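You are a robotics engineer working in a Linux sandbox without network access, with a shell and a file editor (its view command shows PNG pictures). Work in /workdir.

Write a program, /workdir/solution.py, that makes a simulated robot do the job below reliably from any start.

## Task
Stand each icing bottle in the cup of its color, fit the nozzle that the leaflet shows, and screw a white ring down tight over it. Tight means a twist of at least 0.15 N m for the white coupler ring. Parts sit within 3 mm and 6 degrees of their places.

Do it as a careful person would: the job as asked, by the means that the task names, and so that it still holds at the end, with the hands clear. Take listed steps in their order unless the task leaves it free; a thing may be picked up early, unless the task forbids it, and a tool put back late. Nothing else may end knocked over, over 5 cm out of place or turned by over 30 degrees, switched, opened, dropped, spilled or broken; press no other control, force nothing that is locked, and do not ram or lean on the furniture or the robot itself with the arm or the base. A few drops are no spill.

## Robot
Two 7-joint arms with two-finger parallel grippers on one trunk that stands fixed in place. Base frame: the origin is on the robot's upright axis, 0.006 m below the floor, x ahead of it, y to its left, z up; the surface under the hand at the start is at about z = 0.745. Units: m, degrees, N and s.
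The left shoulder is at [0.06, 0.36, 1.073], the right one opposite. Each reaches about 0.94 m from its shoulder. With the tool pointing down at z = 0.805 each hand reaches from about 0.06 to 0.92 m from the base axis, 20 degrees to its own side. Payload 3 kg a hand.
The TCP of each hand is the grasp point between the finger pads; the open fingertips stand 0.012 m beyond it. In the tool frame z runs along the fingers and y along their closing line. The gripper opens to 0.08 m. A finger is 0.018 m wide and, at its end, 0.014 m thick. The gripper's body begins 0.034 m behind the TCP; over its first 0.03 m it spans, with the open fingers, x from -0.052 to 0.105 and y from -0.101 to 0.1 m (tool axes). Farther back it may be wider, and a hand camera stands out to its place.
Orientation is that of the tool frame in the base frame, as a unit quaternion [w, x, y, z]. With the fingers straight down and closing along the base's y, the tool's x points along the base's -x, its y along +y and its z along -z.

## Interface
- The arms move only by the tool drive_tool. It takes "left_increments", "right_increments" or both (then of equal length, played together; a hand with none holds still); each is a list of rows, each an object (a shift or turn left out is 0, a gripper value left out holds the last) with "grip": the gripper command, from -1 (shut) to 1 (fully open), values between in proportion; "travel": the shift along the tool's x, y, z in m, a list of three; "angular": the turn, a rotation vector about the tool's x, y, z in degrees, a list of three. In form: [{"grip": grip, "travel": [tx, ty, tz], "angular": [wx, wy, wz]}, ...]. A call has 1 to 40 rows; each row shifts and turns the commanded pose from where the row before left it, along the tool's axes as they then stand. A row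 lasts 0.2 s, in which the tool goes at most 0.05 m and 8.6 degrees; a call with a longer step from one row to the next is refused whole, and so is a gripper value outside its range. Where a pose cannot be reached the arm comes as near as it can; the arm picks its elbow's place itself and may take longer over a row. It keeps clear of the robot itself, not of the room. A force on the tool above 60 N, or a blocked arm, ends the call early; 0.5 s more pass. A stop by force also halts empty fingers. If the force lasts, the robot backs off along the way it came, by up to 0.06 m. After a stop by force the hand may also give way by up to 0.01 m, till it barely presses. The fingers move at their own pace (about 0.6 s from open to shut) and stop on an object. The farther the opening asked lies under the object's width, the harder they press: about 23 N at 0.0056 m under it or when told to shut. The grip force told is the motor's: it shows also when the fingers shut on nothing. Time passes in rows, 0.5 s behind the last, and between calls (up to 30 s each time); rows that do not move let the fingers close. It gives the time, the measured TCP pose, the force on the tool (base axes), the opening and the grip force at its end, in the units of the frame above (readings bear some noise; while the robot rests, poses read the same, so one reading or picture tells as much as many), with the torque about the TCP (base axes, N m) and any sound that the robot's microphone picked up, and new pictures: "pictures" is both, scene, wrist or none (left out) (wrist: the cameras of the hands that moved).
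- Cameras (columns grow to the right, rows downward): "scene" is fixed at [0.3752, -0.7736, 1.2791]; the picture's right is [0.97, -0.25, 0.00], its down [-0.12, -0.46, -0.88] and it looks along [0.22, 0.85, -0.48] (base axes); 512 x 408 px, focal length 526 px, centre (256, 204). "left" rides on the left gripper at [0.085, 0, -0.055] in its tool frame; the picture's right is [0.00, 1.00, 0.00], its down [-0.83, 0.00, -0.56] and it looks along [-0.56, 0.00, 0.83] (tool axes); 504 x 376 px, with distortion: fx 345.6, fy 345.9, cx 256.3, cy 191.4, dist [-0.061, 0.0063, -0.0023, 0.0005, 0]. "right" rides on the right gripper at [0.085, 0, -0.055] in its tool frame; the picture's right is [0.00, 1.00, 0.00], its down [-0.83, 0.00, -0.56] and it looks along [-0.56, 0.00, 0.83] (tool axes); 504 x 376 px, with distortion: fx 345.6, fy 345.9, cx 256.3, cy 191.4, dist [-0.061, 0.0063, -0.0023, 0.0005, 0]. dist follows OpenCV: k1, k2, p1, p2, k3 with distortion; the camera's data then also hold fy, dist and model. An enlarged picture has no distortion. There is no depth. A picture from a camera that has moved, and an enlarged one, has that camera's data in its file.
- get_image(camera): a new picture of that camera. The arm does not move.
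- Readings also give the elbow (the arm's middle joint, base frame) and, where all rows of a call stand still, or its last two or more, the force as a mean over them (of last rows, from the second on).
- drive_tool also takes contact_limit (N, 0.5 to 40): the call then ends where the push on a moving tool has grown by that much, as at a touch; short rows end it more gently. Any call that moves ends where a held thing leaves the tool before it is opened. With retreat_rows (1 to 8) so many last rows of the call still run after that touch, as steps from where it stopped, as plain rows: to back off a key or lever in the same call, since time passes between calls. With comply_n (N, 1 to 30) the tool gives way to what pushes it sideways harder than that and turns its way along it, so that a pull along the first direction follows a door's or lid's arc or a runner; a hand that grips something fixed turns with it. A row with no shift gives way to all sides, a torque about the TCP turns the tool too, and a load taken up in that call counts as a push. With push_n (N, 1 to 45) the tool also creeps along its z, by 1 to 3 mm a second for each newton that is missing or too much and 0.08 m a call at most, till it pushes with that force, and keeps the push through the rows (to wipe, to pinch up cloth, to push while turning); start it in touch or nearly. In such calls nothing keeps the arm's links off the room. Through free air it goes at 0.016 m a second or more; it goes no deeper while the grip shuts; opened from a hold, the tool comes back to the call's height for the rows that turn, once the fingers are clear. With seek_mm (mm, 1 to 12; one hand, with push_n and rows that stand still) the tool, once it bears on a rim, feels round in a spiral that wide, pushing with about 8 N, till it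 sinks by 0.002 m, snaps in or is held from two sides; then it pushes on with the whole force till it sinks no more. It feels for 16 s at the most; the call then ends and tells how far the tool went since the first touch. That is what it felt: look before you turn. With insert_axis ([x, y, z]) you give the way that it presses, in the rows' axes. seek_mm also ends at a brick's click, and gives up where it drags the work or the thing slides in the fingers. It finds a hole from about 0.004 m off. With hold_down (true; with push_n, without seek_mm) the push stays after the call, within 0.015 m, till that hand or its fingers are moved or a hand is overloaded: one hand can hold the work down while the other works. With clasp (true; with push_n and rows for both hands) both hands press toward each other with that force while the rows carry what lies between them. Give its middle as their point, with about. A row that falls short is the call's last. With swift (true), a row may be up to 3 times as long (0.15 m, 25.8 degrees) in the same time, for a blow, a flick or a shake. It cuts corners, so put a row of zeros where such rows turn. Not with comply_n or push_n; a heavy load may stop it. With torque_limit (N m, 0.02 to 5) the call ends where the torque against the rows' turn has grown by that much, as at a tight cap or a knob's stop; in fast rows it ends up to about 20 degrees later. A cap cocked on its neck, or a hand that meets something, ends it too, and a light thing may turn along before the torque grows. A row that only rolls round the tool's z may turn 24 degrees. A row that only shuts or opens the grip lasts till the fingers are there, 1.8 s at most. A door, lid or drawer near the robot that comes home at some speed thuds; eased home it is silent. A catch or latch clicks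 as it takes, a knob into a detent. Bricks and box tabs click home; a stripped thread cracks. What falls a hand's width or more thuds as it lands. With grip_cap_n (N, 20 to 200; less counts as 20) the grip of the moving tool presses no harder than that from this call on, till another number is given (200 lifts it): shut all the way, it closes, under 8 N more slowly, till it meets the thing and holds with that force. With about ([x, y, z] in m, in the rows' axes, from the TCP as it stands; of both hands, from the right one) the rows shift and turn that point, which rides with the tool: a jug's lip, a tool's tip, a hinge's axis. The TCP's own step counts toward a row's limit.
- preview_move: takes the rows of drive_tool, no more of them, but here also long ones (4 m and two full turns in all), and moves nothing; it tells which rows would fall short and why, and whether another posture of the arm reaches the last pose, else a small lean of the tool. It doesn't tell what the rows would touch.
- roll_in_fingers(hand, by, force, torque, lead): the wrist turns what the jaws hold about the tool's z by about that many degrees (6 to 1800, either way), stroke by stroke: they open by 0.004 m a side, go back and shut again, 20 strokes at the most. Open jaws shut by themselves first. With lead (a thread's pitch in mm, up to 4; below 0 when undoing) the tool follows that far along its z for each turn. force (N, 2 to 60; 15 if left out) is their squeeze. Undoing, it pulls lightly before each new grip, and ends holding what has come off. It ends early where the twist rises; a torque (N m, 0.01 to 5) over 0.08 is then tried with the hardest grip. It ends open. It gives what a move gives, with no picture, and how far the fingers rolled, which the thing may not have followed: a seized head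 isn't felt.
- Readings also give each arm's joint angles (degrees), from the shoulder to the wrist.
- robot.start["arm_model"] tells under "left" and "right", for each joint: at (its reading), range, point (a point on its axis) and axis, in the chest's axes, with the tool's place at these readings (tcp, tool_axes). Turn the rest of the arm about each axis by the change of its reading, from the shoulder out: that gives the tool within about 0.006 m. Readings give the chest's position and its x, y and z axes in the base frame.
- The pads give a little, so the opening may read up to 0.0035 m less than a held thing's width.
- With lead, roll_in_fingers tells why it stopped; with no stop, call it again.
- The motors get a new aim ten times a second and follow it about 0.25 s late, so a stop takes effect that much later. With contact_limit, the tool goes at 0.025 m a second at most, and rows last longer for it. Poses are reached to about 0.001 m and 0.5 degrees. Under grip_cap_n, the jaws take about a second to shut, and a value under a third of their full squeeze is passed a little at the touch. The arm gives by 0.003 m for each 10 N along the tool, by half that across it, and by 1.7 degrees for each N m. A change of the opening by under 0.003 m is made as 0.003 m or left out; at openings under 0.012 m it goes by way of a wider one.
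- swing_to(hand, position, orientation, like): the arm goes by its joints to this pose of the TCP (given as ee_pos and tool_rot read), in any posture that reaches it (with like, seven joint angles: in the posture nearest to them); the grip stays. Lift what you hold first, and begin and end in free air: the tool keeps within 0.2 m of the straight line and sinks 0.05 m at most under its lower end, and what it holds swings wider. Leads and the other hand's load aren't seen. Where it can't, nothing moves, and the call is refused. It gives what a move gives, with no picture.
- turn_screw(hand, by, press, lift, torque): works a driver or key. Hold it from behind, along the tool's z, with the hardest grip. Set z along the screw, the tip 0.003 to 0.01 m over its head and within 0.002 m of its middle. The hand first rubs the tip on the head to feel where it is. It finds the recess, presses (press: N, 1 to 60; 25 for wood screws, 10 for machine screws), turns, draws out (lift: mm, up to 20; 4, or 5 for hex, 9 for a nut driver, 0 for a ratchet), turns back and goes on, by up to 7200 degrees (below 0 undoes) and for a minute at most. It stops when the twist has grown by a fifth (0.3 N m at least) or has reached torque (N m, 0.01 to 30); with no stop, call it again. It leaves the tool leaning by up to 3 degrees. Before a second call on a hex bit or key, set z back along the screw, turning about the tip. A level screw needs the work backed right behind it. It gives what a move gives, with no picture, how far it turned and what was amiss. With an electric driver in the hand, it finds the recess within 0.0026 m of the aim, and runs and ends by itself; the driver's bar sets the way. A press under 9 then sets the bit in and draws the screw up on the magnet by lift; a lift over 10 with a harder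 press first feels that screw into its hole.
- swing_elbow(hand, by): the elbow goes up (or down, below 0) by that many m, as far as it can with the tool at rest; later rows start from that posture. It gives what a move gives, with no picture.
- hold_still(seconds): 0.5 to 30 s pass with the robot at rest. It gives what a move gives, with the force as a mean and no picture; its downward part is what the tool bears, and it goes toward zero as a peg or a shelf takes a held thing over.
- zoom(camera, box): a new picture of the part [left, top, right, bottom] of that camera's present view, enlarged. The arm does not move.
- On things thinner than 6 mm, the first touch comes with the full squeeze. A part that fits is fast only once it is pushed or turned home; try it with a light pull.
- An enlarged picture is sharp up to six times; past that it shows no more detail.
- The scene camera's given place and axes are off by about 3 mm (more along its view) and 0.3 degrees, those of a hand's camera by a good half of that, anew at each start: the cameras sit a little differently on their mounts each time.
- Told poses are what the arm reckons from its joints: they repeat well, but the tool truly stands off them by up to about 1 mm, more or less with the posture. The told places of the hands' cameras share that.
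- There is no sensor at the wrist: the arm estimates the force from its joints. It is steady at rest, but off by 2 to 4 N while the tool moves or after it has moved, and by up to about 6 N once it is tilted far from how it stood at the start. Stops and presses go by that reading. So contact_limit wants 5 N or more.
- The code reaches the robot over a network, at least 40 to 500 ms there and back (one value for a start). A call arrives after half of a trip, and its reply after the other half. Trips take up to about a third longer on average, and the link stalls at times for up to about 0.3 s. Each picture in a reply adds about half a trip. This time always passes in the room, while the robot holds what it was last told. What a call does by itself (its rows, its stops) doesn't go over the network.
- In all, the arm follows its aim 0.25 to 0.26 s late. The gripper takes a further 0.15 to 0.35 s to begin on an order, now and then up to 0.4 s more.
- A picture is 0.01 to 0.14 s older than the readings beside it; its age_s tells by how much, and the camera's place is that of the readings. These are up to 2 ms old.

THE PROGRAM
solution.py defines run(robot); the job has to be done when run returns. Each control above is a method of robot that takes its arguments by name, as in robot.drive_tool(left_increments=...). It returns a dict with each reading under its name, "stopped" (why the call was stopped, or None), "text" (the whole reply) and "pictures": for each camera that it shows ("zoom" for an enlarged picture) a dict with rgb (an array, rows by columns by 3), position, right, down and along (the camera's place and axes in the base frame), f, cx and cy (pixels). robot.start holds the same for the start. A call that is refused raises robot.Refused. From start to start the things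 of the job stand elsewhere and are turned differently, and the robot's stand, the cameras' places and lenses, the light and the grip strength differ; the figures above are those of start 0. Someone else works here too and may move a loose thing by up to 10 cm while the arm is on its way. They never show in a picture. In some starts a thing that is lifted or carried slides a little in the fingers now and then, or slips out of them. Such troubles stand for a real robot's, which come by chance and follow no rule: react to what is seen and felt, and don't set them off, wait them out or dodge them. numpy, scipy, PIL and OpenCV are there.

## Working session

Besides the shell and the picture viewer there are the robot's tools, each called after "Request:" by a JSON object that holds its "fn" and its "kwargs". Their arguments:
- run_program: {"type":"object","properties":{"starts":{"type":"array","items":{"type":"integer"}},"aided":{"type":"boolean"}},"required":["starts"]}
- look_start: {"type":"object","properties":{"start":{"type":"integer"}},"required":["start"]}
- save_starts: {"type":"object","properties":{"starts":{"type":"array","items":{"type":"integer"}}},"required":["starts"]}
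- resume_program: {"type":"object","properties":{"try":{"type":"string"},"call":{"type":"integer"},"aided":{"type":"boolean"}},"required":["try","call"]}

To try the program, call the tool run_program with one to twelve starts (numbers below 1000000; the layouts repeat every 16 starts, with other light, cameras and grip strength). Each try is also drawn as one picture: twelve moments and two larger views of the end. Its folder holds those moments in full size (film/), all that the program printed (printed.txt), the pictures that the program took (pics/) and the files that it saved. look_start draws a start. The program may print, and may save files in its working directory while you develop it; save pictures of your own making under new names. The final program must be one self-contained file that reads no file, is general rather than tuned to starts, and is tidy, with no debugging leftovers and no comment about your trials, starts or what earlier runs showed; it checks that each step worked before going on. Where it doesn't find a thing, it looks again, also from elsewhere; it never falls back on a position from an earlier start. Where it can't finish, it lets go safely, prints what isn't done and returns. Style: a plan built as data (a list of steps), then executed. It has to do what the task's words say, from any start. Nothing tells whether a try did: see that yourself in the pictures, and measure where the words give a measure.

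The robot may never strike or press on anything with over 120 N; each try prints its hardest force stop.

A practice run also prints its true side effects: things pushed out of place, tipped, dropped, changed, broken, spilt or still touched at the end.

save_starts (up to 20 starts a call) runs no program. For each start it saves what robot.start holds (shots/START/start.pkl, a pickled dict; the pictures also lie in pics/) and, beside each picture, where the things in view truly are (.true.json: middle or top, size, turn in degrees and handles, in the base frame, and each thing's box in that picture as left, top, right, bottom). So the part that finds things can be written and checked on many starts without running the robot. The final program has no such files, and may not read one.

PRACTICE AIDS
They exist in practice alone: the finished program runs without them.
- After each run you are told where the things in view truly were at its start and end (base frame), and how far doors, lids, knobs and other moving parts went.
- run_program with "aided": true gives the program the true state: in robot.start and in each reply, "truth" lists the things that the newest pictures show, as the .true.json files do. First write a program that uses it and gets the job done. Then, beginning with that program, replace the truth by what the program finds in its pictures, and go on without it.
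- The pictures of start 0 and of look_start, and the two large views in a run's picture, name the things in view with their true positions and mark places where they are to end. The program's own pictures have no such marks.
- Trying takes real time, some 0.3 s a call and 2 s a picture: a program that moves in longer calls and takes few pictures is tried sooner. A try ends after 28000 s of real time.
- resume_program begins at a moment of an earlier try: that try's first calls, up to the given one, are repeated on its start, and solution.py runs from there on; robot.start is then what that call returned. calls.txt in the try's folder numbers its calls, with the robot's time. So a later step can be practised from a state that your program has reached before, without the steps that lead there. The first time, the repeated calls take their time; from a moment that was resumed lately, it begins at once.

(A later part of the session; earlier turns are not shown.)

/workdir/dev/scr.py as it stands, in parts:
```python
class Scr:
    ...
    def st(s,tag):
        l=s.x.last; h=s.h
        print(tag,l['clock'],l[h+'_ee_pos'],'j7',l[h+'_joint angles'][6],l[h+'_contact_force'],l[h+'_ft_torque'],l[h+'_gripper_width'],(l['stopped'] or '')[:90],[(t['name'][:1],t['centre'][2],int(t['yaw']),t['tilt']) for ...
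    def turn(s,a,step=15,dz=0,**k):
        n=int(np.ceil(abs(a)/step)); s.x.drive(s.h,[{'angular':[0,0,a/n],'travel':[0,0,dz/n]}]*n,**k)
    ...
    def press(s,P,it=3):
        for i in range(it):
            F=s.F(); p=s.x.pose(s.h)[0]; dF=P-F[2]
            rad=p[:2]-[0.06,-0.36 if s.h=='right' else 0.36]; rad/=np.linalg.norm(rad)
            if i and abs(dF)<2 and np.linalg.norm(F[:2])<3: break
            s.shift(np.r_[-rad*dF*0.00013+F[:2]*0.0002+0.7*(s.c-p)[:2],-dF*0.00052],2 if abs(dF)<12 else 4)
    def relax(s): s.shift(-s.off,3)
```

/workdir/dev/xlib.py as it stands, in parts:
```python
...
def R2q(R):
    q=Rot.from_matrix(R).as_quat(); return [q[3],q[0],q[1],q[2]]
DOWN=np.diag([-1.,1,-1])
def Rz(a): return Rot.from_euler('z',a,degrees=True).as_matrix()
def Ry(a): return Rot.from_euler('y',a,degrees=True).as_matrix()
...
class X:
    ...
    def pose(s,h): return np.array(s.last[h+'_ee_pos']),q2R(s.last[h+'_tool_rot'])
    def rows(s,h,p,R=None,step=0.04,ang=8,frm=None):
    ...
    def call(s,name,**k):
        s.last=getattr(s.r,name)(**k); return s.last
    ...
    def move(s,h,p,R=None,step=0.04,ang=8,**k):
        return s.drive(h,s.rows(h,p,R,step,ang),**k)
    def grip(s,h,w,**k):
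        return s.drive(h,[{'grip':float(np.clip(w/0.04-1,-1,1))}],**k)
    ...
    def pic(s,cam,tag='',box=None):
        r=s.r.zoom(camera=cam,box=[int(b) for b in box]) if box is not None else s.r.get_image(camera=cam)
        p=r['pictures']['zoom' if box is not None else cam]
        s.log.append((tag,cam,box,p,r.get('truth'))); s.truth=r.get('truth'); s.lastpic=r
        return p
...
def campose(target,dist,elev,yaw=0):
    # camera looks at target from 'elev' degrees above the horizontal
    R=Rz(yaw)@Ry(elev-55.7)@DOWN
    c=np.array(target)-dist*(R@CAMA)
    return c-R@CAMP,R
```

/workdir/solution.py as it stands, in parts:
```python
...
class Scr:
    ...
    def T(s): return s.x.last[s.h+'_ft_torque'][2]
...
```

```bash
cd /workdir; python3 -c "
import pickle,numpy as np
d=pickle.load(open('shots/0/start.pkl','rb'))
print(d.keys())
am=d['arm_model']
print(am.keys())
for h in ('left','right'):
    print(h)
    for k,v in am[h].items():
        if isinstance(v,list) and isinstance(v[0],dict):
            for j in v: print('  ',k,j)
        else: print('  ',k,v)
for s in range(0,32,3):
    d=pickle.load(open('shots/%d/start.pkl'%s,'rb')); print(s,d['left_ee_pos'],d['left_joint angles'],d['right_ee_pos'],d['right_joint angles'],d['chest position'])
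print({k:v for k,v in d['pictures']['left'].items() if k!='rgb'})
"; cat dev/truths.py dev/mont.py
```

```text
dict_keys(['stopped', 'text', 'clock', 'left_ee_pos', 'left_tool_rot', 'left_contact_force', 'left_ft_torque', 'left_gripper_width', 'left_grip_force', 'left_joint angles', 'left_elbow', 'right_ee_pos', 'right_tool_rot', 'right_contact_force', 'right_ft_torque', 'right_gripper_width', 'right_grip_force', 'right_joint angles', 'right_elbow', 'chest position', 'chest axes', 'pictures', 'arm_model'])
dict_keys(['left', 'right'])
left
   at [3.86, -24.48, 4.65, 143.31, 2.2, 61.1, 7.04]
   range [[-164.0, 164.0], [-99.0, 99.0], [-164.0, 164.0], [6.0, 174.0], [-164.0, 164.0], [-33.0, 179.0], [-209.0, 119.0]]
   point [[0.06, 0.36, 0.0], [0.06, 0.36, 0.0], [-0.0706, 0.3688, 0.2876], [0.0036, 0.3571, 0.3217], [0.3764, 0.3079, 0.2084], [0.3764, 0.3079, 0.2084], [0.4638, 0.2971, 0.1014]]
   axis [[0.0, 0.0, -1.0], [0.0673, 0.9977, 0.0], [0.4134, -0.0279, -0.9101], [0.1408, 0.9895, 0.0336], [-0.869, 0.1072, 0.4831], [0.1225, 0.9925, 0.0], [-0.0002, 0.0, 1.0]]
   slides [False, False, False, False, False, False, False]
   tcp [0.4638, 0.2971, 0.0014]
   tool_axes [[-1.0, -0.0001, -0.0002], [-0.0001, 1.0, 0.0], [0.0002, 0.0, -1.0]]
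right
   at [14.13, 1.53, 4.39, 118.18, -0.11, 60.19, 18.62]
   range [[-164.0, 164.0], [-99.0, 99.0], [-164.0, 164.0], [6.0, 174.0], [-164.0, 164.0], [-33.0, 179.0], [-209.0, 119.0]]
   point [[0.06, -0.36, 0.0], [0.06, -0.36, 0.0], [0.0682, -0.3579, 0.3159], [0.1464, -0.3317, 0.3137], [0.5013, -0.2126, 0.1951], [0.5013, -0.2126, 0.1951], [0.5849, -0.1844, 0.0882]]
   axis [[0.0, 0.0, 1.0], [-0.2442, 0.9697, 0.0], [0.0259, 0.0065, 0.9996], [-0.3177, 0.9482, 0.002], [0.8233, 0.2769, -0.4956], [-0.3186, 0.9479, 0.0004], [0.0015, 0.0009, -1.0]]
   slides [False, False, False, False, False, False, False]
   tcp [0.5851, -0.1843, -0.0118]
   tool_axes [[-1.0, 0.0008, -0.0015], [0.0008, 1.0, 0.0009], [0.0015, 0.0009, -1.0]]
0 [0.4637, 0.2973, 1.0746] [3.9, -24.5, 4.7, 143.3, 2.2, 61.1, 7.0] [0.5851, -0.1842, 1.0612] [14.1, 1.5, 4.4, 118.2, -0.1, 60.2, 18.6] [0.0, -0.0001, 1.0729]
3 [0.6154, 0.1491, 1.0378] [17.3, 9.6, 3.7, 111.2, -0.7, 59.2, 21.3] [0.5807, -0.2945, 0.9915] [4.6, 1.7, 2.5, 129.0, -0.1, 49.3, 7.2] [0.0001, -0.0, 1.0732]
6 [0.465, 0.3439, 1.0547] [1.9, -23.8, 0.4, 145.8, 0.1, 58.0, 2.0] [0.5075, -0.1295, 1.0409] [21.9, -5.6, 5.3, 129.8, 0.6, 55.7, 26.9] [0.0001, 0.0001, 1.0731]
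9 [0.4795, 0.3177, 1.0433] [2.8, -20.0, 2.9, 144.2, 1.2, 55.7, 4.8] [0.588, -0.1329, 1.004] [18.9, 8.6, 4.5, 117.9, -0.8, 53.5, 23.9] [-0.0002, -0.0001, 1.073]
12 [0.5504, 0.1506, 0.9849] [19.4, 3.6, 3.7, 127.7, -0.3, 48.8, 23.3] [0.5503, -0.3849, 0.9912] [-3.8, -3.7, 0.8, 135.6, 0.1, 48.0, -3.0] [-0.0002, 0.0, 1.0732]
15 [0.5455, 0.2849, 1.0692] [5.1, -9.4, 3.5, 129.6, 0.7, 59.7, 8.3] [0.4892, -0.1622, 0.9968] [19.1, -7.2, 5.7, 138.7, 1.0, 48.4, 24.0] [0.0001, 0.0001, 1.0732]
18 [0.5195, 0.2416, 1.0368] [8.6, -10.2, 5.7, 135.5, 1.2, 54.7, 13.5] [0.5628, -0.2036, 1.0715] [12.3, -3.5, 4.8, 122.7, 0.3, 60.8, 17.0] [-0.0, 0.0002, 1.0732]
21 [0.4345, 0.2771, 1.0524] [5.7, -28.1, 6.5, 149.6, 3.6, 58.3, 9.5] [0.5594, -0.1984, 0.9974] [13.5, 1.3, 4.5, 128.5, -0.2, 50.3, 18.2] [0.0001, 0.0, 1.073]
24 [0.549, 0.2236, 1.0435] [10.4, -5.1, 5.1, 128.7, 0.5, 56.3, 15.3] [0.5108, -0.1569, 1.0918] [18.6, -10.0, 5.4, 126.8, 1.1, 63.2, 23.5] [0.0, 0.0001, 1.073]
27 [0.5233, 0.172, 0.9956] [14.8, -2.7, 7.2, 133.7, 0.5, 48.9, 21.8] [0.5721, -0.2933, 1.0429] [5.3, -3.5, 2.1, 127.1, 0.1, 56.5, 7.3] [-0.0002, 0.0, 1.0731]
30 [0.4791, 0.0812, 1.0409] [29.1, -5.6, 4.4, 129.8, 0.5, 55.7, 33.3] [0.4947, -0.4015, 1.0593] [-5.4, -18.3, 0.0, 140.2, 0.0, 58.2, -5.5] [-0.0001, 0.0001, 1.0731]
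{'position': array([0.3936, 0.0818, 1.0967]), 'right': array([-2.4e-03,  1.0e+00, -8.0e-04]), 'down': array([0.8258, 0.0024, 0.5639]), 'along': array([ 5.639e-01,  7.000e-04, -8.258e-01]), 'f': 345.6, 'cx': 256.3, 'cy': 191.4, 'fy': 345.9, 'dist': array([-0.061 ,  0.0063, -0.0023,  0.0005,  0.    ]), 'model': 'radial', 'age_s': 0.046}
import json,sys,pickle,glob
def truth(s):
    T={}
    for c in ['scene','left','right']:
        for t in json.load(open(f'shots/{s}/pics/000_{c}.true.json'))['things']:
            T[(t['name'],tuple(t.get('centre',t.get('top',[]))))]=t
    return [T[k] for k in sorted(T)]
if __name__=='__main__':
  for s in map(int,sys.argv[1:]):
    d=pickle.load(open(f'shots/{s}/start.pkl','rb'))
    print('==',s,d['left_ee_pos'],d['left_tool_rot'],d['right_ee_pos'],d['right_tool_rot'],d['chest position'],d['pictures']['left']['f'],d['pictures']['left']['rgb'].shape,d['pictures']['left']['dist'])
    for t in truth(s):
        print('  ',{k:v for k,v in t.items() if k!='box'}.values())
import sys,cv2,numpy as np,glob
def mont(ims,out,cols=3,labels=None):
    h=max(i.shape[0] for i in ims); w=max(i.shape[1] for i in ims)
    rows=(len(ims)+cols-1)//cols
    M=np.zeros((rows*h,cols*w,3),np.uint8)
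    for k,i in enumerate(ims):
        if i.ndim==2: i=np.dstack([i]*3)
        M[k//cols*h:k//cols*h+i.shape[0],k%cols*w:k%cols*w+i.shape[1]]=i
        if labels: cv2.putText(M,str(labels[k]),(k%cols*w+3,k//cols*h+16),0,0.5,(0,0,255),1,cv2.LINE_AA)
    cv2.imwrite(out,M)
if __name__=='__main__':
    fs=sys.argv[3:]
    mont([cv2.imread(f) for f in fs],sys.argv[1],int(sys.argv[2]),[f.split('/')[-1] for f in fs])
```

```bash
cd /workdir; python3 dev/mont.py dev/v.png 3 $(for s in 1 2 3 5 8 10; do ls shots/$s/pics/*right.png; done) $(for s in 1 2 3; do ls shots/$s/pics/*left.png; done)
```

```text
(no output)
```

View /workdir/dev/v.png

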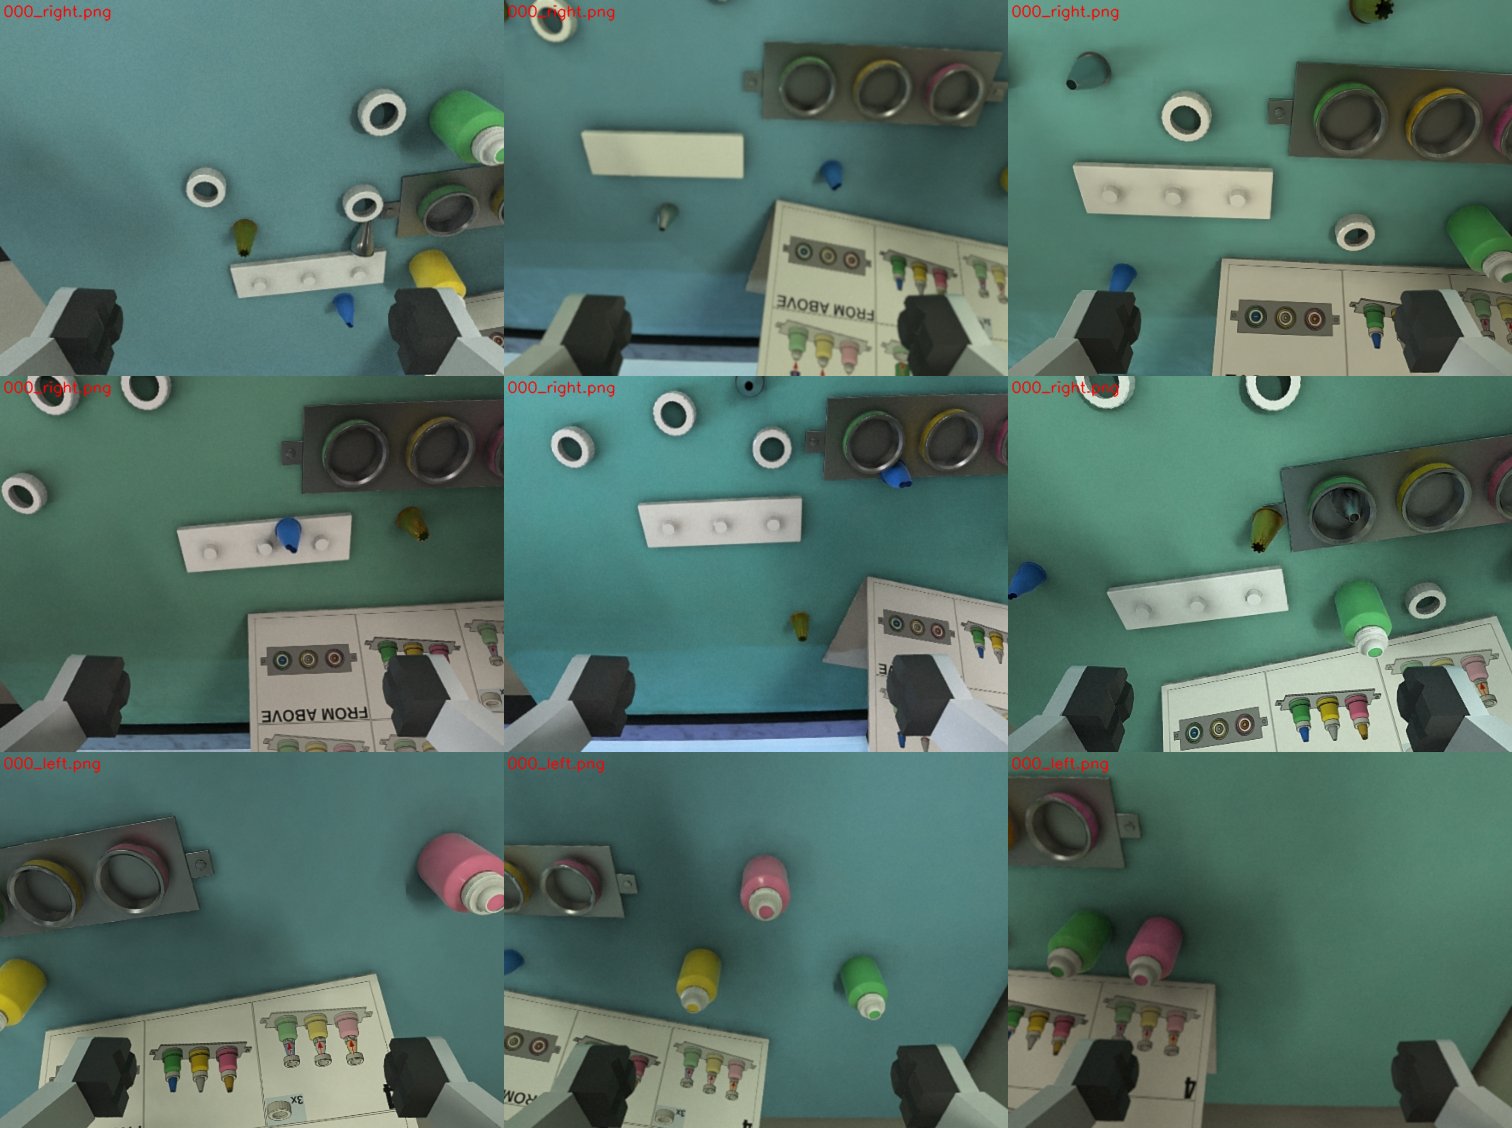

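```bash
cd /workdir; cat > dev/e10.py <<'EOF'
def run(robot):
    x=X(robot); h='right'
    def sh(t):
        l=x.last; print(t,l['clock'],l[h+'_ee_pos'],l[h+'_joint angles'],'E',l[h+'_elbow'],l[h+'_contact_force'],[s for s in l['text'].split('\n') if 'reach' in s or 'stop' in s])
    print({k:v for k,v in robot.preview_move(right_increments=x.rows(h,[1.2,0,0.9],step=9)+[{'angular':[0,0,170]}]).items() if k!='truth'})
    print({k:v for k,v in robot.preview_move(right_increments=x.rows(h,[0.5,-0.2,0.9],step=9)).items() if k!='truth'})
    x.call('swing_to',hand='left',position=[0.36,0.38,1.15],orientation=R2q(DOWN),like=[0,-50,0,150,0,80,0]); h='left'; sh('park'); print(x.last['text'][-400:]); h='right'
    for p,R,t in [([0.45,-0.2,1.05],Ry(-25)@DOWN,'fwd25 high'),([0.38,-0.4,1.05],Ry(-25)@DOWN,'fwd25 near'),([0.65,-0.4,1.05],Ry(-25)@DOWN,'fwd25 far'),([0.55,-0.2,0.88],DOWN,'down'),
        ([0.55,-0.2,0.88],Ry(-52)@DOWN,'fwd52'),([0.55,-0.2,0.88],DOWN,'down'),([0.55,-0.2,0.88],Ry(33)@DOWN,'back33'),([0.55,-0.2,0.88],Ry(52)@DOWN,'back52'),([0.55,-0.2,0.88],DOWN,'down'),
        ([0.55,-0.2,0.9],Rz(90)@Ry(-52)@DOWN,'toleft52'),([0.55,-0.2,0.9],Rz(90)@Ry(33)@DOWN,'toright33'),([0.55,-0.2,0.88],DOWN,'down'),
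        ([0.55,-0.2,0.9],Rz(-70)@Ry(-52)@DOWN,'toright52'),([0.55,-0.2,0.9],Rz(-70)@Ry(33)@DOWN,'toleft33'),([0.55,-0.2,0.88],DOWN,'down'),([0.33,-0.3,0.80],DOWN,'near'),([0.55,-0.2,0.88],DOWN,'down'),([0.5,0.25,0.95],DOWN,'cross'),([0.55,-0.2,0.88],DOWN,'down')]:
        x.move(h,p,R,step=0.049,ang=8.5); sh(t)
    for p in ([0.55,-0.2,0.88],[0.55,-0.2,0.88],[0.552,-0.2,0.88],[0.552,-0.201,0.88],[0.55,-0.2,0.879],[0.55,-0.2,0.86],[0.55,-0.2,0.88]):
        x.move(h,p,DOWN); sh(str(p))
    x.call('swing_elbow',hand=h,by=0.1); sh('elbow up')
    x.call('swing_to',hand=h,position=[0.55,-0.2,0.95],orientation=R2q(DOWN),like=[18,0,0,130,0,45,18]); sh('swing')
    x.call('swing_to',hand=h,position=[0.65,0.0,0.95],orientation=R2q(Rz(180)@DOWN),like=[31,0,0,130,0,45,-149]); sh('swing')
    print(' '*3000)
EOF
cat dev/xlib.py dev/e10.py > solution.py
```

```text
(no output)
```

Request:
{"fn": "run_program", "kwargs": {"starts": [48]}}

```text
start 48: the program ran to its end; ended at 60 s after 32 calls; force stops 0; side effects: none; picture: runs/016_start48/film.png
truly, at the start (base frame, m): pink icing bottle middle [0.73, 0.175, 0.786], turned -68.0 degrees; gold star nozzle middle [0.519, -0.066, 0.765], turned 117.0 degrees; yellow icing bottle middle [0.641, 0.297, 0.786], turned -24.0 degrees; silver round nozzle middle [0.619, -0.281, 0.765], turned -99.0 degrees; green icing bottle middle [0.538, 0.212, 0.786], turned -22.0 degrees; blue ribbon nozzle middle [0.562, 0.07, 0.765], turned 121.0 degrees; white coupler ring middle [0.749, 0.105, 0.753], turned 13.0 degrees; white coupler ring middle [0.66, -0.172, 0.753], turned -121.0 degrees; white coupler ring middle [0.705, -0.313, 0.753], turned -53.0 degrees; nozzle peg board middle [0.772, -0.211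, 0.754], turned -84.0 degrees; leaflet middle [0.906, 0.178, 0.88], turned -79.0 degrees
truly, at the end (base frame, m): pink icing bottle middle [0.73, 0.175, 0.786], turned -68.0 degrees; gold star nozzle middle [0.519, -0.066, 0.765], turned 117.0 degrees; yellow icing bottle middle [0.641, 0.297, 0.786], turned -24.0 degrees; silver round nozzle middle [0.619, -0.281, 0.765], turned -99.0 degrees; green icing bottle middle [0.538, 0.212, 0.786], turned -22.0 degrees; blue ribbon nozzle middle [0.562, 0.07, 0.765], turned 121.0 degrees; white coupler ring middle [0.749, 0.105, 0.753], turned 13.0 degrees; white coupler ring middle [0.66, -0.172, 0.753], turned -121.0 degrees; white coupler ring middle [0.705, -0.313, 0.753], turned -53.0 degrees; nozzle peg board middle [0.772, -0.211, 0.754], turned -84.0 degrees; leaflet middle [0.906, 0.178, 0.88], turned -79.0 degrees
```

```bash
cd /workdir; cat runs/016_start48/printed.txt | sed 's/ *$//' | cut -c1-700
```

```text
{'stopped': None, 'text': 'right hand would fall short: row 1, 2 (row 1: the arm is stretched; short by 0.403 m and 0.0 degrees; no clear posture reaches the last pose from here)', 'right hand would fall short': 'row 1, 2 (row 1: the arm is stretched; short by 0.403 m and 0.0 degrees; no clear posture reaches the last pose from here)', 'pictures': {}}
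{'stopped': None, 'text': 'every row is in reach', 'every row is in reach': '', 'pictures': {}}
park 2.1 [0.3593, 0.3798, 1.1495] [-1.8, -48.2, -1.5, 148.7, -1.1, 79.5, -2.6] E [-0.121, 0.356, 1.3451] [-0.1, -0.6, -0.7] []
.1896, 1.002]
right_tool_rot: [-0.001, -0.001, 1.0, -0.001]
right_contact_force: [-0.2, 0.7, -0.4]
right_ft_torque: [0.0, -0.08, 0.18]
right_gripper_width: 0.08
right_grip_force: 0.1
right_joint angles: [11.9, 16.1, 4.4, 107.7, -1.5, 56.4, 16.9]
right_elbow: [0.222, -0.3189, 1.3541]
chest position: [-0.0002, -0.0, 1.073]
chest axes: [[1.0, 0.0001, 0.0001], [-0.0001, 1.0, 0.0], [-0.0001, 0.0, 1.0]]
fwd25 high 4.4 [0.4517, -0.1995, 1.0502] [14.0, -30.3, 10.4, 159.6, -10.1, 27.7, 32.2] E [-0.0309, -0.3672, 1.387] [0.1, -1.1, -0.4] []
fwd25 near 6.2 [0.3798, -0.3993, 1.0499] [17.1, -63.0, -32.3, 173.9, -38.9, 43.9, 18.1] E [-0.166, -0.4758, 1.2789] [0.6, 0.2, 0.0] []
fwd25 far 8.0 [0.6498, -0.4012, 1.0502] [57.0, -0.9, -61.1, 131.1, 2.0, 24.7, -5.8] E [0.1399, -0.3699, 1.39] [-0.2, -0.7, -1.6] []
down 10.5 [0.5499, -0.2014, 0.8785] [62.5, 17.5, -43.1, 134.1, 20.6, 34.5, 3.7] E [0.1811, -0.2511, 1.3559] [0.5, 0.8, -0.1] []
fwd52 14.6 [0.55, -0.1988, 0.8794] [113.8, 76.8, -72.2, 140.8, 142.7, 28.0, -60.4] E [0.005, -0.0422, 1.1199] [-0.3, -0.6, -1.6] []
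down 16.5 [0.549, -0.2002, 0.8812] [95.0, 53.9, -79.0, 129.1, 65.2, 60.6, -23.9] E [0.1181, -0.0889, 1.246] [0.1, 1.5, 0.2] []
back33 18.0 [0.5506, -0.2007, 0.8793] [70.7, 55.3, -67.9, 104.0, 47.7, 95.3, -16.9] E [0.2241, -0.1239, 1.2279] [0.5, 1.5, 0.0] []
back52 19.2 [0.5498, -0.1995, 0.8801] [55.8, 61.2, -59.3, 85.4, 43.2, 116.7, -14.4] E [0.286, -0.1539, 1.1882] [0.4, 0.9, -0.8] []
down 21.2 [0.55, -0.2006, 0.8798] [94.3, 52.5, -78.3, 129.2, 64.9, 59.6, -23.6] E [0.121, -0.094, 1.252] [0.7, 1.7, -0.3] []
toleft52 24.2 [0.5504, -0.1994, 0.9003] [66.0, 30.7, -64.7, 132.0, 87.1, 78.7, -143.4] E [0.2059, -0.2152, 1.3269] [0.0, 1.7, -0.5] []
toright33 26.7 [0.5504, -0.2009, 0.8995] [100.4, 68.5, -80.4, 121.7, 40.9, 65.1, -93.6] E [0.0858, -0.0509, 1.1761] [0.6, -0.1, -1.5] []
down 29.7 [0.5498, -0.1993, 0.8809] [96.8, 65.9, -83.8, 128.3, 74.6, 71.0, -27.8] E [0.107, -0.06, 1.1941] [0.2, 0.3, -0.2] []
toright52 32.4 [0.5498, -0.1998, 0.9] [111.0, 87.1, -80.3, 127.0, 42.7, 55.8, 74.6] E [0.0228, -0.036, 1.075] [1.2, -0.9, -2.8] []
toleft33 35.3 [0.5504, -0.1994, 0.8994] [72.2, 34.7, -68.0, 125.0, 67.9, 75.7, 35.0] E [0.1958, -0.188, 1.3151] [0.0, 1.3, 0.0] []
down 37.9 [0.5496, -0.1998, 0.8806] [89.2, 37.4, -70.5, 130.9, 50.6, 47.6, -16.1] E [0.141, -0.147, 1.3071] [0.0, 0.7, 0.3] []
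near 39.8 [0.3298, -0.3002, 0.7999] [106.8, 19.3, -72.4, 169.0, 75.4, 18.9, -39.0] E [0.0979, -0.215, 1.3631] [1.2, 1.2, -1.5] []
down 41.7 [0.5503, -0.1995, 0.8791] [89.0, 38.0, -70.3, 130.6, 51.1, 48.0, -16.2] E [0.141, -0.1449, 1.3049] [-0.1, -0.1, -0.6] []
cross 45.5 [0.4982, 0.2495, 0.9521] [63.6, 44.9, -13.9, 70.1, 10.8, 66.3, 49.2] E [0.2018, -0.1182, 1.2399] [-0.5, -0.1, -1.3] []
down 48.0 [0.5506, -0.2008, 0.8776] [45.0, 14.4, -26.3, 134.1, 12.7, 33.6, 8.5] E [0.192, -0.28, 1.3609] [-0.5, 1.8, -0.7] []
[0.55, -0.2, 0.88] 48.8 [0.55, -0.1998, 0.8803] [45.9, 14.1, -27.0, 134.2, 11.0, 33.8, 10.8] E [0.1902, -0.2801, 1.3621] [-0.3, 1.2, -1.2] []
[0.55, -0.2, 0.88] 49.5 [0.5499, -0.1998, 0.8802] [45.6, 13.9, -26.7, 134.5, 11.5, 33.3, 9.8] E [0.19, -0.281, 1.3621] [-0.3, 1.1, -1.6] []
[0.552, -0.2, 0.88] 50.3 [0.5525, -0.1997, 0.88] [45.6, 14.4, -26.8, 133.7, 11.1, 33.9, 10.1] E [0.1913, -0.2789, 1.3608] [-0.2, 0.8, -0.9] []
[0.552, -0.201, 0.88] 51.1 [0.5523, -0.2012, 0.8804] [45.1, 14.2, -26.6, 133.9, 11.9, 33.9, 9.6] E [0.1908, -0.2798, 1.3611] [-0.1, 0.6, -0.4] []
[0.55, -0.2, 0.879] 51.9 [0.5493, -0.2, 0.8784] [45.6, 14.1, -26.6, 134.6, 11.3, 33.0, 9.9] E [0.1901, -0.2803, 1.3621] [0.0, 0.6, -0.9] []
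[0.55, -0.2, 0.86] 52.6 [0.5505, -0.2003, 0.8605] [44.4, 17.0, -25.3, 133.8, 13.6, 31.9, 8.7] E [0.2019, -0.2709, 1.353] [-1.0, 0.3, -0.4] []
[0.55, -0.2, 0.88] 53.4 [0.549, -0.1997, 0.8793] [45.4, 13.9, -26.4, 134.7, 11.0, 33.0, 10.1] E [0.1901, -0.2811, 1.362] [-1.3, 1.6, -1.5] []
elbow up 54.2 [0.5492, -0.1998, 0.8794] [45.3, 13.9, -26.4, 134.6, 11.1, 33.1, 10.1] E [0.1901, -0.2811, 1.362] [-1.5, 1.4, -1.3] ['right hand out of reach, approached as far as the arm can: row 1']
swing 55.7 [0.5501, -0.1998, 0.9502] [20.4, 4.2, -2.3, 132.9, 0.5, 42.8, 17.9] E [0.16, -0.3259, 1.3821] [-0.2, 1.4, -2.4] []
swing 60.3 [0.6501, 0.0001, 0.9492] [28.4, 32.0, 3.7, 91.2, -2.5, 57.0, -146.9] E [0.266, -0.2418, 1.2968] [0.0, 0.3, -1.2] []
```

```bash
cd /workdir; cat > dev/e11.py <<'EOF'
def run(robot):
    x=X(robot); h='right'; s=Scr(x,h,[0.655,0.0275]); Z=0.7453; S=0.954
    s.st('0'); x.grip(h,0.056)
    c=np.array([0.6555,0.028,Z+0.087*S+0.012])
    x.move(h,c+[0,0,0.006]); x.grip(h,0.031); x.move(h,c+[0,0,0.004]); s.st('above'); x.pic('right')
    x.move(h,c+[0,0,-0.01],step=0.002,contact_limit=6); s.st('touch'); s.c=x.pose(h)[0]; x.pic('right')
    for P in (12,20,30,40,50):
        s.press(P); s.st('P%d'%P)
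        for k in range(3): s.turn(12,6); s.st('  turn')
    x.pic('right')
    s.relax(); s.st('end')
    print(' '*3000)
EOF
cat dev/xlib.py dev/scr.py dev/e11.py > solution.py
```

```text
(no output)
```

Request:
{"fn": "resume_program", "kwargs": {"try": "014_start48", "call": 63, "aided": true}}

```text
start 48: the program ran to its end; ended at 134 s after 36 calls; force stops 0; side effects: ib ring1 is still touched; picture: runs/017_start48/film.png
truly, at the start (base frame, m): pink icing bottle middle [0.73, 0.175, 0.786], turned -68.0 degrees; gold star nozzle middle [0.519, -0.066, 0.765], turned 117.0 degrees; yellow icing bottle middle [0.641, 0.297, 0.786], turned -24.0 degrees; silver round nozzle middle [0.619, -0.281, 0.765], turned -99.0 degrees; green icing bottle middle [0.538, 0.212, 0.786], turned -22.0 degrees; blue ribbon nozzle middle [0.562, 0.07, 0.765], turned 121.0 degrees; white coupler ring middle [0.749, 0.105, 0.753], turned 13.0 degrees; white coupler ring middle [0.66, -0.172, 0.753], turned -121.0 degrees; white coupler ring middle [0.705, -0.313, 0.753], turned -53.0 degrees; nozzle peg board middle [0.772, -0.211, 0.754], turned -84.0 degrees; leaflet middle [0.906, 0.178, 0.88], turned -79.0 degrees
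truly, at the end (base frame, m): pink icing bottle middle [0.73, 0.175, 0.786], turned -68.0 degrees; gold star nozzle middle [0.519, -0.066, 0.765], turned 117.0 degrees; yellow icing bottle middle [0.657, 0.028, 0.79], turned 29.0 degrees; silver round nozzle middle [0.657, 0.028, 0.843], turned -58.0 degrees; green icing bottle middle [0.538, 0.212, 0.786], turned -22.0 degrees; blue ribbon nozzle middle [0.562, 0.07, 0.765], turned 121.0 degrees; white coupler ring middle [0.749, 0.105, 0.753], turned 13.0 degrees; white coupler ring middle [0.657, 0.028, 0.82], turned 75.0 degrees; white coupler ring middle [0.705, -0.313, 0.753], turned -53.0 degrees; nozzle peg board middle [0.772, -0.211, 0.754], turned -84.0 degrees; leaflet middle [0.906, 0.178, 0.88], turned -79.0 degrees
```

```bash
cd /workdir; cat runs/017_start48/printed.txt | sed 's/ *$//' | cut -c1-300; python3 dev/mont.py dev/v.png 3 runs/017_start48/pics/*right.png
```

```text
0 101.0 [0.6549, 0.028, 0.8311] j7 -111.3 [-0.2, 0.4, -0.9] [0.16, 0.06, 0.09] 0.038  [('y', 0.79, 173, 0), ('s', 0.843, 86, 0), ('w', 0.82, -121, 0)] rel 66 off [0. 0. 0.]
above 104.9 [0.6555, 0.028, 0.845] j7 -111.5 [0.8, 0.9, -0.4] [0.24, 0.15, 0.08] 0.0311  [('y', 0.79, 173, 0), ('s', 0.843, 86, 0), ('w', 0.82, -121, 0)] rel 66 off [0. 0. 0.]
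  stopped: stopped in row 5 (right hand): the force on the tool changed by as much as was asked; the commanded pose now lies on the row's line, as far along as the tool got
touch 106.6 [0.6554, 0.0283, 0.8394] j7 -111.4 [1.0, 1.8, -0.1] [0.03, 0.21, 0.15] 0.0311 stopped in row 5 (right hand): the force on the tool changed by as much as was asked; the  [('y', 0.79, 173, 0), ('s', 0.843, 86, 0), ('w', 0.82, -121, 0)] rel 66 off [0. 0. 0.]
P12 109.0 [0.6555, 0.0285, 0.8393] j7 -111.2 [0.7, 0.2, 11.7] [-0.1, 0.28, 0.13] 0.0313  [('y', 0.79, 173, 0), ('s', 0.843, 86, 0), ('w', 0.82, -121, 0)] rel 66 off [-1.5 -0.6 -7.3]
  turn 110.0 [0.657, 0.0274, 0.8395] j7 -100.4 [2.3, -0.6, 10.4] [-0.22, 0.12, 0.16] 0.0313  [('y', 0.79, 169, 0), ('s', 0.843, 82, 0), ('w', 0.82, -126, 0)] rel 65 off [-1.5 -0.6 -7.3]
  turn 110.9 [0.6567, 0.0273, 0.8395] j7 -89.4 [2.3, -3.4, 12.0] [-0.11, 0.2, 0.14] 0.0313  [('y', 0.79, 161, 0), ('s', 0.843, 74, 0), ('w', 0.82, -136, 0)] rel 63 off [-1.5 -0.6 -7.3]
  turn 111.8 [0.6566, 0.0273, 0.8395] j7 -78.6 [0.1, -2.0, 12.1] [-0.1, 0.11, 0.16] 0.0313  [('y', 0.79, 152, 0), ('s', 0.843, 65, 0), ('w', 0.82, -146, 0)] rel 62 off [-1.5 -0.6 -7.3]
P20 114.7 [0.6565, 0.0273, 0.8394] j7 -78.4 [1.2, -3.7, 21.8] [-0.2, 0.22, 0.13] 0.0313  [('y', 0.79, 152, 0), ('s', 0.843, 65, 0), ('w', 0.82, -146, 0)] rel 62 off [ -3.7  -0.4 -12.4]
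  turn 115.6 [0.656, 0.0271, 0.8393] j7 -67.7 [1.2, -4.3, 21.0] [-0.22, 0.32, 0.06] 0.0313  [('y', 0.79, 144, 0), ('s', 0.843, 57, 0), ('w', 0.82, -158, 0)] rel 58 off [ -3.7  -0.4 -12.4]
  turn 116.6 [0.6556, 0.0269, 0.8393] j7 -56.9 [1.8, -4.2, 20.7] [-0.33, 0.38, 0.12] 0.0313  [('y', 0.79, 135, 0), ('s', 0.843, 48, 0), ('w', 0.82, -169, 0)] rel 56 off [ -3.7  -0.4 -12.4]
  turn 117.5 [0.655, 0.0267, 0.8393] j7 -46.1 [-0.1, -4.8, 20.3] [0.04, 0.24, 0.28] 0.0311  [('y', 0.79, 126, 0), ('s', 0.843, 38, 0), ('w', 0.82, 179, 0)] rel 53 off [ -3.7  -0.4 -12.4]
P30 120.4 [0.655, 0.0266, 0.8392] j7 -46.0 [0.1, -5.8, 29.8] [0.02, 0.35, 0.24] 0.0311  [('y', 0.79, 126, 0), ('s', 0.843, 38, 0), ('w', 0.82, 179, 0)] rel 53 off [ -4.4  -1.4 -19.2]
  turn 121.3 [0.655, 0.0268, 0.8392] j7 -35.2 [-2.7, -5.8, 30.2] [-0.05, 0.43, 0.06] 0.0311  [('y', 0.79, 119, 0), ('s', 0.843, 31, 0), ('w', 0.82, 168, 0)] rel 49 off [ -4.4  -1.4 -19.2]
  turn 122.3 [0.655, 0.0272, 0.8391] j7 -24.1 [-1.2, -6.6, 30.2] [0.11, 0.2, 0.28] 0.0313  [('y', 0.79, 110, 0), ('s', 0.843, 22, 0), ('w', 0.82, 157, 0)] rel 47 off [ -4.4  -1.4 -19.2]
  turn 123.2 [0.6547, 0.0276, 0.8392] j7 -13.5 [-2.8, -5.5, 31.6] [-0.09, 0.07, 0.18] 0.0313  [('y', 0.79, 99, 0), ('s', 0.843, 12, 0), ('w', 0.82, 146, 0)] rel 47 off [ -4.4  -1.4 -19.2]
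P40 126.1 [0.6546, 0.0276, 0.8391] j7 -13.5 [-1.7, -2.2, 39.8] [-0.09, 0.1, 0.1] 0.0313  [('y', 0.79, 99, 0), ('s', 0.843, 11, 0), ('w', 0.82, 146, 0)] rel 47 off [ -5.6  -3.2 -25. ]
  turn 127.0 [0.655, 0.0278, 0.8391] j7 -2.8 [-2.0, -3.3, 39.3] [-0.04, 0.17, 0.17] 0.0313  [('y', 0.79, 88, 0), ('s', 0.843, 0, 0), ('w', 0.82, 134, 0)] rel 46 off [ -5.6  -3.2 -25. ]
  turn 128.0 [0.655, 0.028, 0.8392] j7 8.2 [-1.6, -3.4, 39.1] [-0.01, -0.07, 0.26] 0.0313  [('y', 0.79, 76, 0), ('s', 0.843, -11, 0), ('w', 0.82, 123, 0)] rel 47 off [ -5.6  -3.2 -25. ]
  turn 128.9 [0.6557, 0.028, 0.8391] j7 19.0 [1.7, -0.6, 37.0] [-0.28, 0.09, 0.3] 0.0313  [('y', 0.79, 65, 0), ('s', 0.843, -23, 0), ('w', 0.82, 111, 0)] rel 46 off [ -5.6  -3.2 -25. ]
P50 130.3 [0.6556, 0.0279, 0.839] j7 19.2 [-0.3, -1.7, 49.1] [-0.45, 0.12, 0.26] 0.0313  [('y', 0.79, 64, 0), ('s', 0.843, -23, 0), ('w', 0.82, 111, 0)] rel 47 off [ -6.9  -4.1 -31.7]
  turn 131.2 [0.6559, 0.0278, 0.8391] j7 30.0 [0.4, -1.6, 48.4] [-0.53, 0.14, 0.2] 0.0313  [('y', 0.79, 53, 0), ('s', 0.843, -34, 0), ('w', 0.82, 99, 0)] rel 46 off [ -6.9  -4.1 -31.7]
  turn 132.2 [0.6561, 0.0274, 0.8392] j7 40.6 [3.6, 0.0, 47.9] [-0.69, 0.23, 0.2] 0.0313  [('y', 0.79, 41, 0), ('s', 0.843, -46, 0), ('w', 0.82, 88, 0)] rel 47 off [ -6.9  -4.1 -31.7]
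  turn 133.2 [0.6562, 0.0273, 0.8393] j7 51.2 [2.1, -2.0, 49.6] [-0.59, 0.47, 0.35] 0.0313  [('y', 0.79, 29, 0), ('s', 0.843, -57, 0), ('w', 0.82, 76, 0)] rel 47 off [ -6.9  -4.1 -31.7]
end 134.4 [0.6557, 0.0278, 0.8393] j7 51.4 [0.6, 0.2, 0.6] [0.08, 0.13, 0.08] 0.0313  [('y', 0.79, 29, 0), ('s', 0.843, -58, 0), ('w', 0.82, 75, 0)] rel 46 off [0. 0. 0.]
```

View /workdir/dev/v.png

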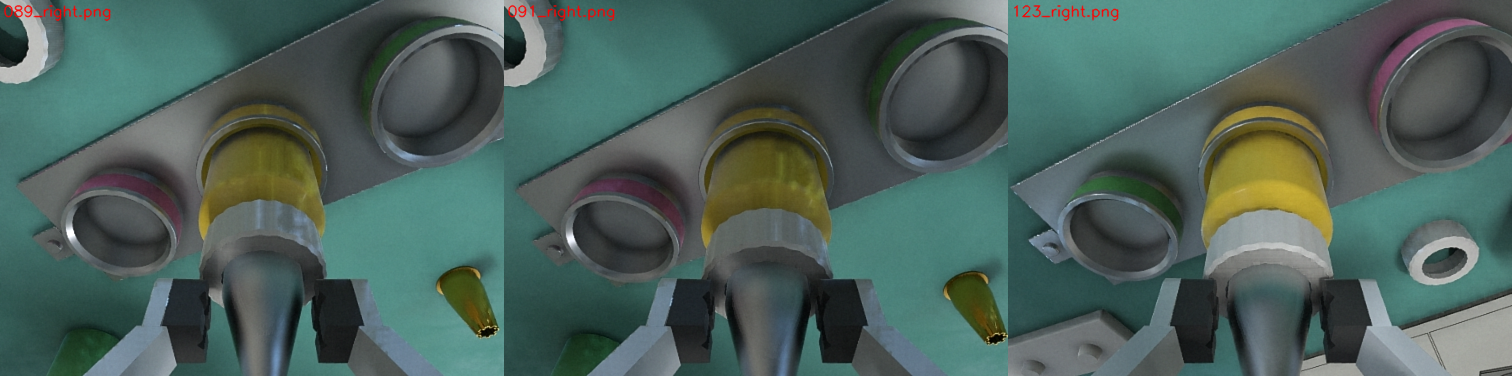

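```bash
cd /workdir; mkdir -p src data; cat > dev/c1.py <<'EOF'
def run(robot):
    x=X(robot); T={}
    def note():
        for t in x.truth or []: T[(t['name'],tuple(t['centre']))]=t
    def park(h):
        s=1 if h=='left' else -1
        x.call('swing_to',hand=h,position=[0.36,0.39*s,1.15],orientation=R2q(DOWN),like=[0,-48,0,149,0,80,0])
    park('right')
    for h,ys in (('left',(0.04,0.22,0.40)),('right',(-0.14,-0.34,-0.54))):
        for px,lean,order in ((0.66,15,-1),(0.48,20,1)):
            for y in ys[::order]:
                x.move(h,[px,y,1.08],Ry(-lean)@DOWN,step=0.049); x.pic(h,'survey'); note()
        if h=='left':
            lf=[t for t in T.values() if t['name']=='leaflet'][0]
            p,R=campose(lf['centre'],0.42,38,lf['yaw']+90); p[1]=min(p[1],0.38); x.move(h,p,R,step=0.049); x.pic(h,'leaflet')
            park('left')
    pickle.dump(([(t,c,p) for t,c,b,p,_ in x.log],list(T.values()),{k:v for k,v in robot.start.items()}),open('survey.pkl','wb'))
EOF
cat dev/xlib.py dev/c1.py > solution.py
```

```text
(no output)
```

Request:
{"fn": "run_program", "kwargs": {"starts": [101,104,106,107,113,124], "aided": true}}

```text
start 101: the program ran to its end; ended at 36 s after 28 calls; force stops 0; side effects: none; picture: runs/018_start101/film.png
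truly, at the start (base frame, m): pink icing bottle middle [0.413, 0.174, 0.78], turned -124.0 degrees; gold star nozzle middle [0.653, 0.061, 0.758], turned 85.0 degrees; yellow icing bottle middle [0.468, 0.429, 0.78], turned 96.0 degrees; silver round nozzle middle [0.407, -0.014, 0.758], turned -60.0 degrees; green icing bottle middle [0.565, 0.399, 0.78], turned -142.0 degrees; blue ribbon nozzle middle [0.662, -0.082, 0.768], turned 52.0 degrees; white coupler ring middle [0.51, -0.221, 0.745], turned 23.0 degrees; white coupler ring middle [0.512, -0.311, 0.745], turned 157.0 degrees; white coupler ring middle [0.616, -0.378, 0.745], turned 12.0 degrees; nozzle peg board middle [0.684, -0.109, 0.746], turned -85.0 degrees; leaflet middle [0.884, 0.089, 0.873], turned -87.0 degrees
truly, at the end (base frame, m): pink icing bottle middle [0.413, 0.174, 0.78], turned -124.0 degrees; gold star nozzle middle [0.653, 0.061, 0.758], turned 85.0 degrees; yellow icing bottle middle [0.468, 0.429, 0.78], turned 96.0 degrees; silver round nozzle middle [0.407, -0.014, 0.758], turned -60.0 degrees; green icing bottle middle [0.565, 0.399, 0.78], turned -142.0 degrees; blue ribbon nozzle middle [0.662, -0.082, 0.768], turned 52.0 degrees; white coupler ring middle [0.51, -0.221, 0.745], turned 23.0 degrees; white coupler ring middle [0.512, -0.311, 0.745], turned 157.0 degrees; white coupler ring middle [0.616, -0.378, 0.745], turned 12.0 degrees

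start 104: the program ran to its end; ended at 36 s after 28 calls; force stops 0; side effects: none; picture: runs/018_start104/film.png
truly, at the start (base frame, m): pink icing bottle middle [0.563, 0.409, 0.788], turned 150.0 degrees; gold star nozzle middle [0.811, -0.106, 0.767], turned -170.0 degrees; yellow icing bottle middle [0.425, 0.002, 0.788], turned -105.0 degrees; silver round nozzle middle [0.496, -0.174, 0.767], turned -119.0 degrees; green icing bottle middle [0.642, 0.192, 0.788], turned -5.0 degrees; blue ribbon nozzle middle [0.586, -0.015, 0.771], turned -79.0 degrees; white coupler ring middle [0.525, -0.251, 0.754], turned 11.0 degrees; white coupler ring middle [0.56, -0.152, 0.754], turned -86.0 degrees; white coupler ring middle [0.556, -0.366, 0.754], turned 108.0 degrees; nozzle peg board middle [0.649, -0.211, 0.755], turned -88.0 degrees; leaflet middle [0.865, 0.148, 0.87], turned -104.0 degrees
truly, at the end (base frame, m): pink icing bottle middle [0.563, 0.409, 0.788], turned 150.0 degrees; gold star nozzle middle [0.811, -0.106, 0.767], turned -170.0 degrees; yellow icing bottle middle [0.425, 0.002, 0.788], turned -105.0 degrees; silver round nozzle middle [0.496, -0.174, 0.767], turned -119.0 degrees; green icing bottle middle [0.642, 0.192, 0.788], turned -5.0 degrees; blue ribbon nozzle middle [0.586, -0.015, 0.771], turned -79.0 degrees; white coupler ring middle [0.525, -0.251, 0.754], turned 11.0 degrees; white coupler ring middle [0.56, -0.152, 0.754], turned -86.0 degrees; white coupler ring middle [0.556, -0.366, 0.754], turned 108.0 degrees

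start 106: the program ran to its end; ended at 37 s after 28 calls; force stops 0; side effects: none; picture: runs/018_start106/film.png
truly, at the start (base frame, m): pink icing bottle middle [0.715, 0.115, 0.782], turned -22.0 degrees; gold star nozzle middle [0.698, -0.205, 0.75], turned 42.0 degrees; yellow icing bottle middle [0.527, 0.336, 0.782], turned -174.0 degrees; silver round nozzle middle [0.655, -0.107, 0.764], turned -115.0 degrees; green icing bottle middle [0.779, -0.078, 0.782], turned 86.0 degrees; blue ribbon nozzle middle [0.746, -0.449, 0.76], turned 109.0 degrees; white coupler ring middle [0.78, 0.002, 0.747], turned -1.0 degrees; white coupler ring middle [0.554, -0.177, 0.747], turned -114.0 degrees; white coupler ring middle [0.551, -0.311, 0.747], turned -53.0 degrees; nozzle peg board middle [0.779, -0.26, 0.748], turned -81.0 degrees
truly, at the end (base frame, m): pink icing bottle middle [0.715, 0.115, 0.782], turned -22.0 degrees; gold star nozzle middle [0.698, -0.205, 0.75], turned 42.0 degrees; yellow icing bottle middle [0.527, 0.336, 0.782], turned -174.0 degrees; silver round nozzle middle [0.655, -0.107, 0.764], turned -115.0 degrees; green icing bottle middle [0.779, -0.078, 0.782], turned 86.0 degrees; blue ribbon nozzle middle [0.746, -0.449, 0.76], turned 109.0 degrees; white coupler ring middle [0.78, 0.002, 0.747], turned -1.0 degrees; white coupler ring middle [0.554, -0.177, 0.747], turned -114.0 degrees; white coupler ring middle [0.551, -0.311, 0.747], turned -53.0 degrees

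start 107: the program ran to its end; ended at 30 s after 28 calls; force stops 0; side effects: none; picture: runs/018_start107/film.png
truly, at the start (base frame, m): pink icing bottle middle [0.519, 0.208, 0.786], turned 108.0 degrees; gold star nozzle middle [0.56, -0.085, 0.764], turned -17.0 degrees; yellow icing bottle middle [0.609, 0.195, 0.786], turned 128.0 degrees; silver round nozzle middle [0.47, -0.221, 0.764], turned 79.0 degrees; green icing bottle middle [0.747, 0.039, 0.786], turned 125.0 degrees; blue ribbon nozzle middle [0.861, -0.197, 0.774], turned -37.0 degrees; white coupler ring middle [0.553, -0.265, 0.751], turned -94.0 degrees; white coupler ring middle [0.685, -0.214, 0.751], turned -134.0 degrees; white coupler ring middle [0.604, -0.425, 0.751], turned -120.0 degrees; leaflet middle [0.925, 0.092, 0.876], turned -85.0 degrees; nozzle peg board middle [0.84, -0.257, 0.752], turned -84.0 degrees
truly, at the end (base frame, m): pink icing bottle middle [0.519, 0.208, 0.786], turned 108.0 degrees; gold star nozzle middle [0.56, -0.085, 0.764], turned -17.0 degrees; yellow icing bottle middle [0.609, 0.195, 0.786], turned 128.0 degrees; silver round nozzle middle [0.47, -0.221, 0.764], turned 79.0 degrees; green icing bottle middle [0.747, 0.039, 0.786], turned 125.0 degrees; blue ribbon nozzle middle [0.861, -0.197, 0.774], turned -37.0 degrees; white coupler ring middle [0.553, -0.265, 0.751], turned -94.0 degrees; white coupler ring middle [0.685, -0.214, 0.751], turned -134.0 degrees; white coupler ring middle [0.604, -0.425, 0.751], turned -120.0 degrees

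start 113: the program ran to its end; ended at 27 s after 28 calls; force stops 0; side effects: none; picture: runs/018_start113/film.png
truly, at the start (base frame, m): pink icing bottle middle [0.619, 0.355, 0.78], turned -11.0 degrees; gold star nozzle middle [0.698, -0.332, 0.758], turned 34.0 degrees; yellow icing bottle middle [0.758, -0.088, 0.78], turned 155.0 degrees; silver round nozzle middle [0.696, -0.186, 0.746], turned -113.0 degrees; green icing bottle middle [0.549, -0.119, 0.78], turned -145.0 degrees; blue ribbon nozzle middle [0.834, -0.191, 0.758], turned 34.0 degrees; white coupler ring middle [0.653, -0.197, 0.745], turned -114.0 degrees; white coupler ring middle [0.546, -0.197, 0.745], turned 4.0 degrees; white coupler ring middle [0.632, -0.373, 0.745], turned -76.0 degrees; leaflet middle [0.894, 0.133, 0.87], turned -76.0 degrees; nozzle peg board middle [0.773, -0.248, 0.746], turned -81.0 degrees
truly, at the end (base frame, m): pink icing bottle middle [0.619, 0.355, 0.78], turned -11.0 degrees; gold star nozzle middle [0.698, -0.332, 0.758], turned 34.0 degrees; yellow icing bottle middle [0.758, -0.088, 0.78], turned 155.0 degrees; silver round nozzle middle [0.696, -0.186, 0.746], turned -113.0 degrees; green icing bottle middle [0.549, -0.119, 0.78], turned -145.0 degrees; blue ribbon nozzle middle [0.834, -0.191, 0.758], turned 34.0 degrees; white coupler ring middle [0.653, -0.197, 0.745], turned -114.0 degrees; white coupler ring middle [0.546, -0.197, 0.745], turned 4.0 degrees; white coupler ring middle [0.632, -0.373, 0.745], turned -76.0 degrees

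start 124: the program ran to its end; ended at 40 s after 28 calls; force stops 0; side effects: none; picture: runs/018_start124/film.png
truly, at the start (base frame, m): pink icing bottle middle [0.466, 0.201, 0.776], turned -61.0 degrees; gold star nozzle middle [0.469, -0.258, 0.754], turned 90.0 degrees; yellow icing bottle middle [0.675, -0.112, 0.776], turned -93.0 degrees; silver round nozzle middle [0.405, -0.139, 0.754], turned -160.0 degrees; green icing bottle middle [0.639, 0.133, 0.776], turned -40.0 degrees; blue ribbon nozzle middle [0.537, -0.34, 0.744], turned 77.0 degrees; white coupler ring middle [0.447, -0.045, 0.741], turned 52.0 degrees; white coupler ring middle [0.524, -0.578, 0.741], turned -123.0 degrees; white coupler ring middle [0.787, -0.46, 0.741], turned 48.0 degrees; nozzle peg board middle [0.606, -0.369, 0.742], turned -107.0 degrees
truly, at the end (base frame, m): pink icing bottle middle [0.466, 0.201, 0.776], turned -61.0 degrees; gold star nozzle middle [0.469, -0.258, 0.754], turned 90.0 degrees; yellow icing bottle middle [0.675, -0.112, 0.776], turned -93.0 degrees; silver round nozzle middle [0.405, -0.139, 0.754], turned -160.0 degrees; green icing bottle middle [0.639, 0.133, 0.776], turned -40.0 degrees; blue ribbon nozzle middle [0.537, -0.34, 0.744], turned 77.0 degrees; white coupler ring middle [0.447, -0.045, 0.741], turned 52.0 degrees; white coupler ring middle [0.524, -0.578, 0.741], turned -123.0 degrees; white coupler ring middle [0.787, -0.46, 0.741], turned 48.0 degrees; nozzle peg board middle [0.606, -0.369, 0.742], turned -107.0 degrees
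```

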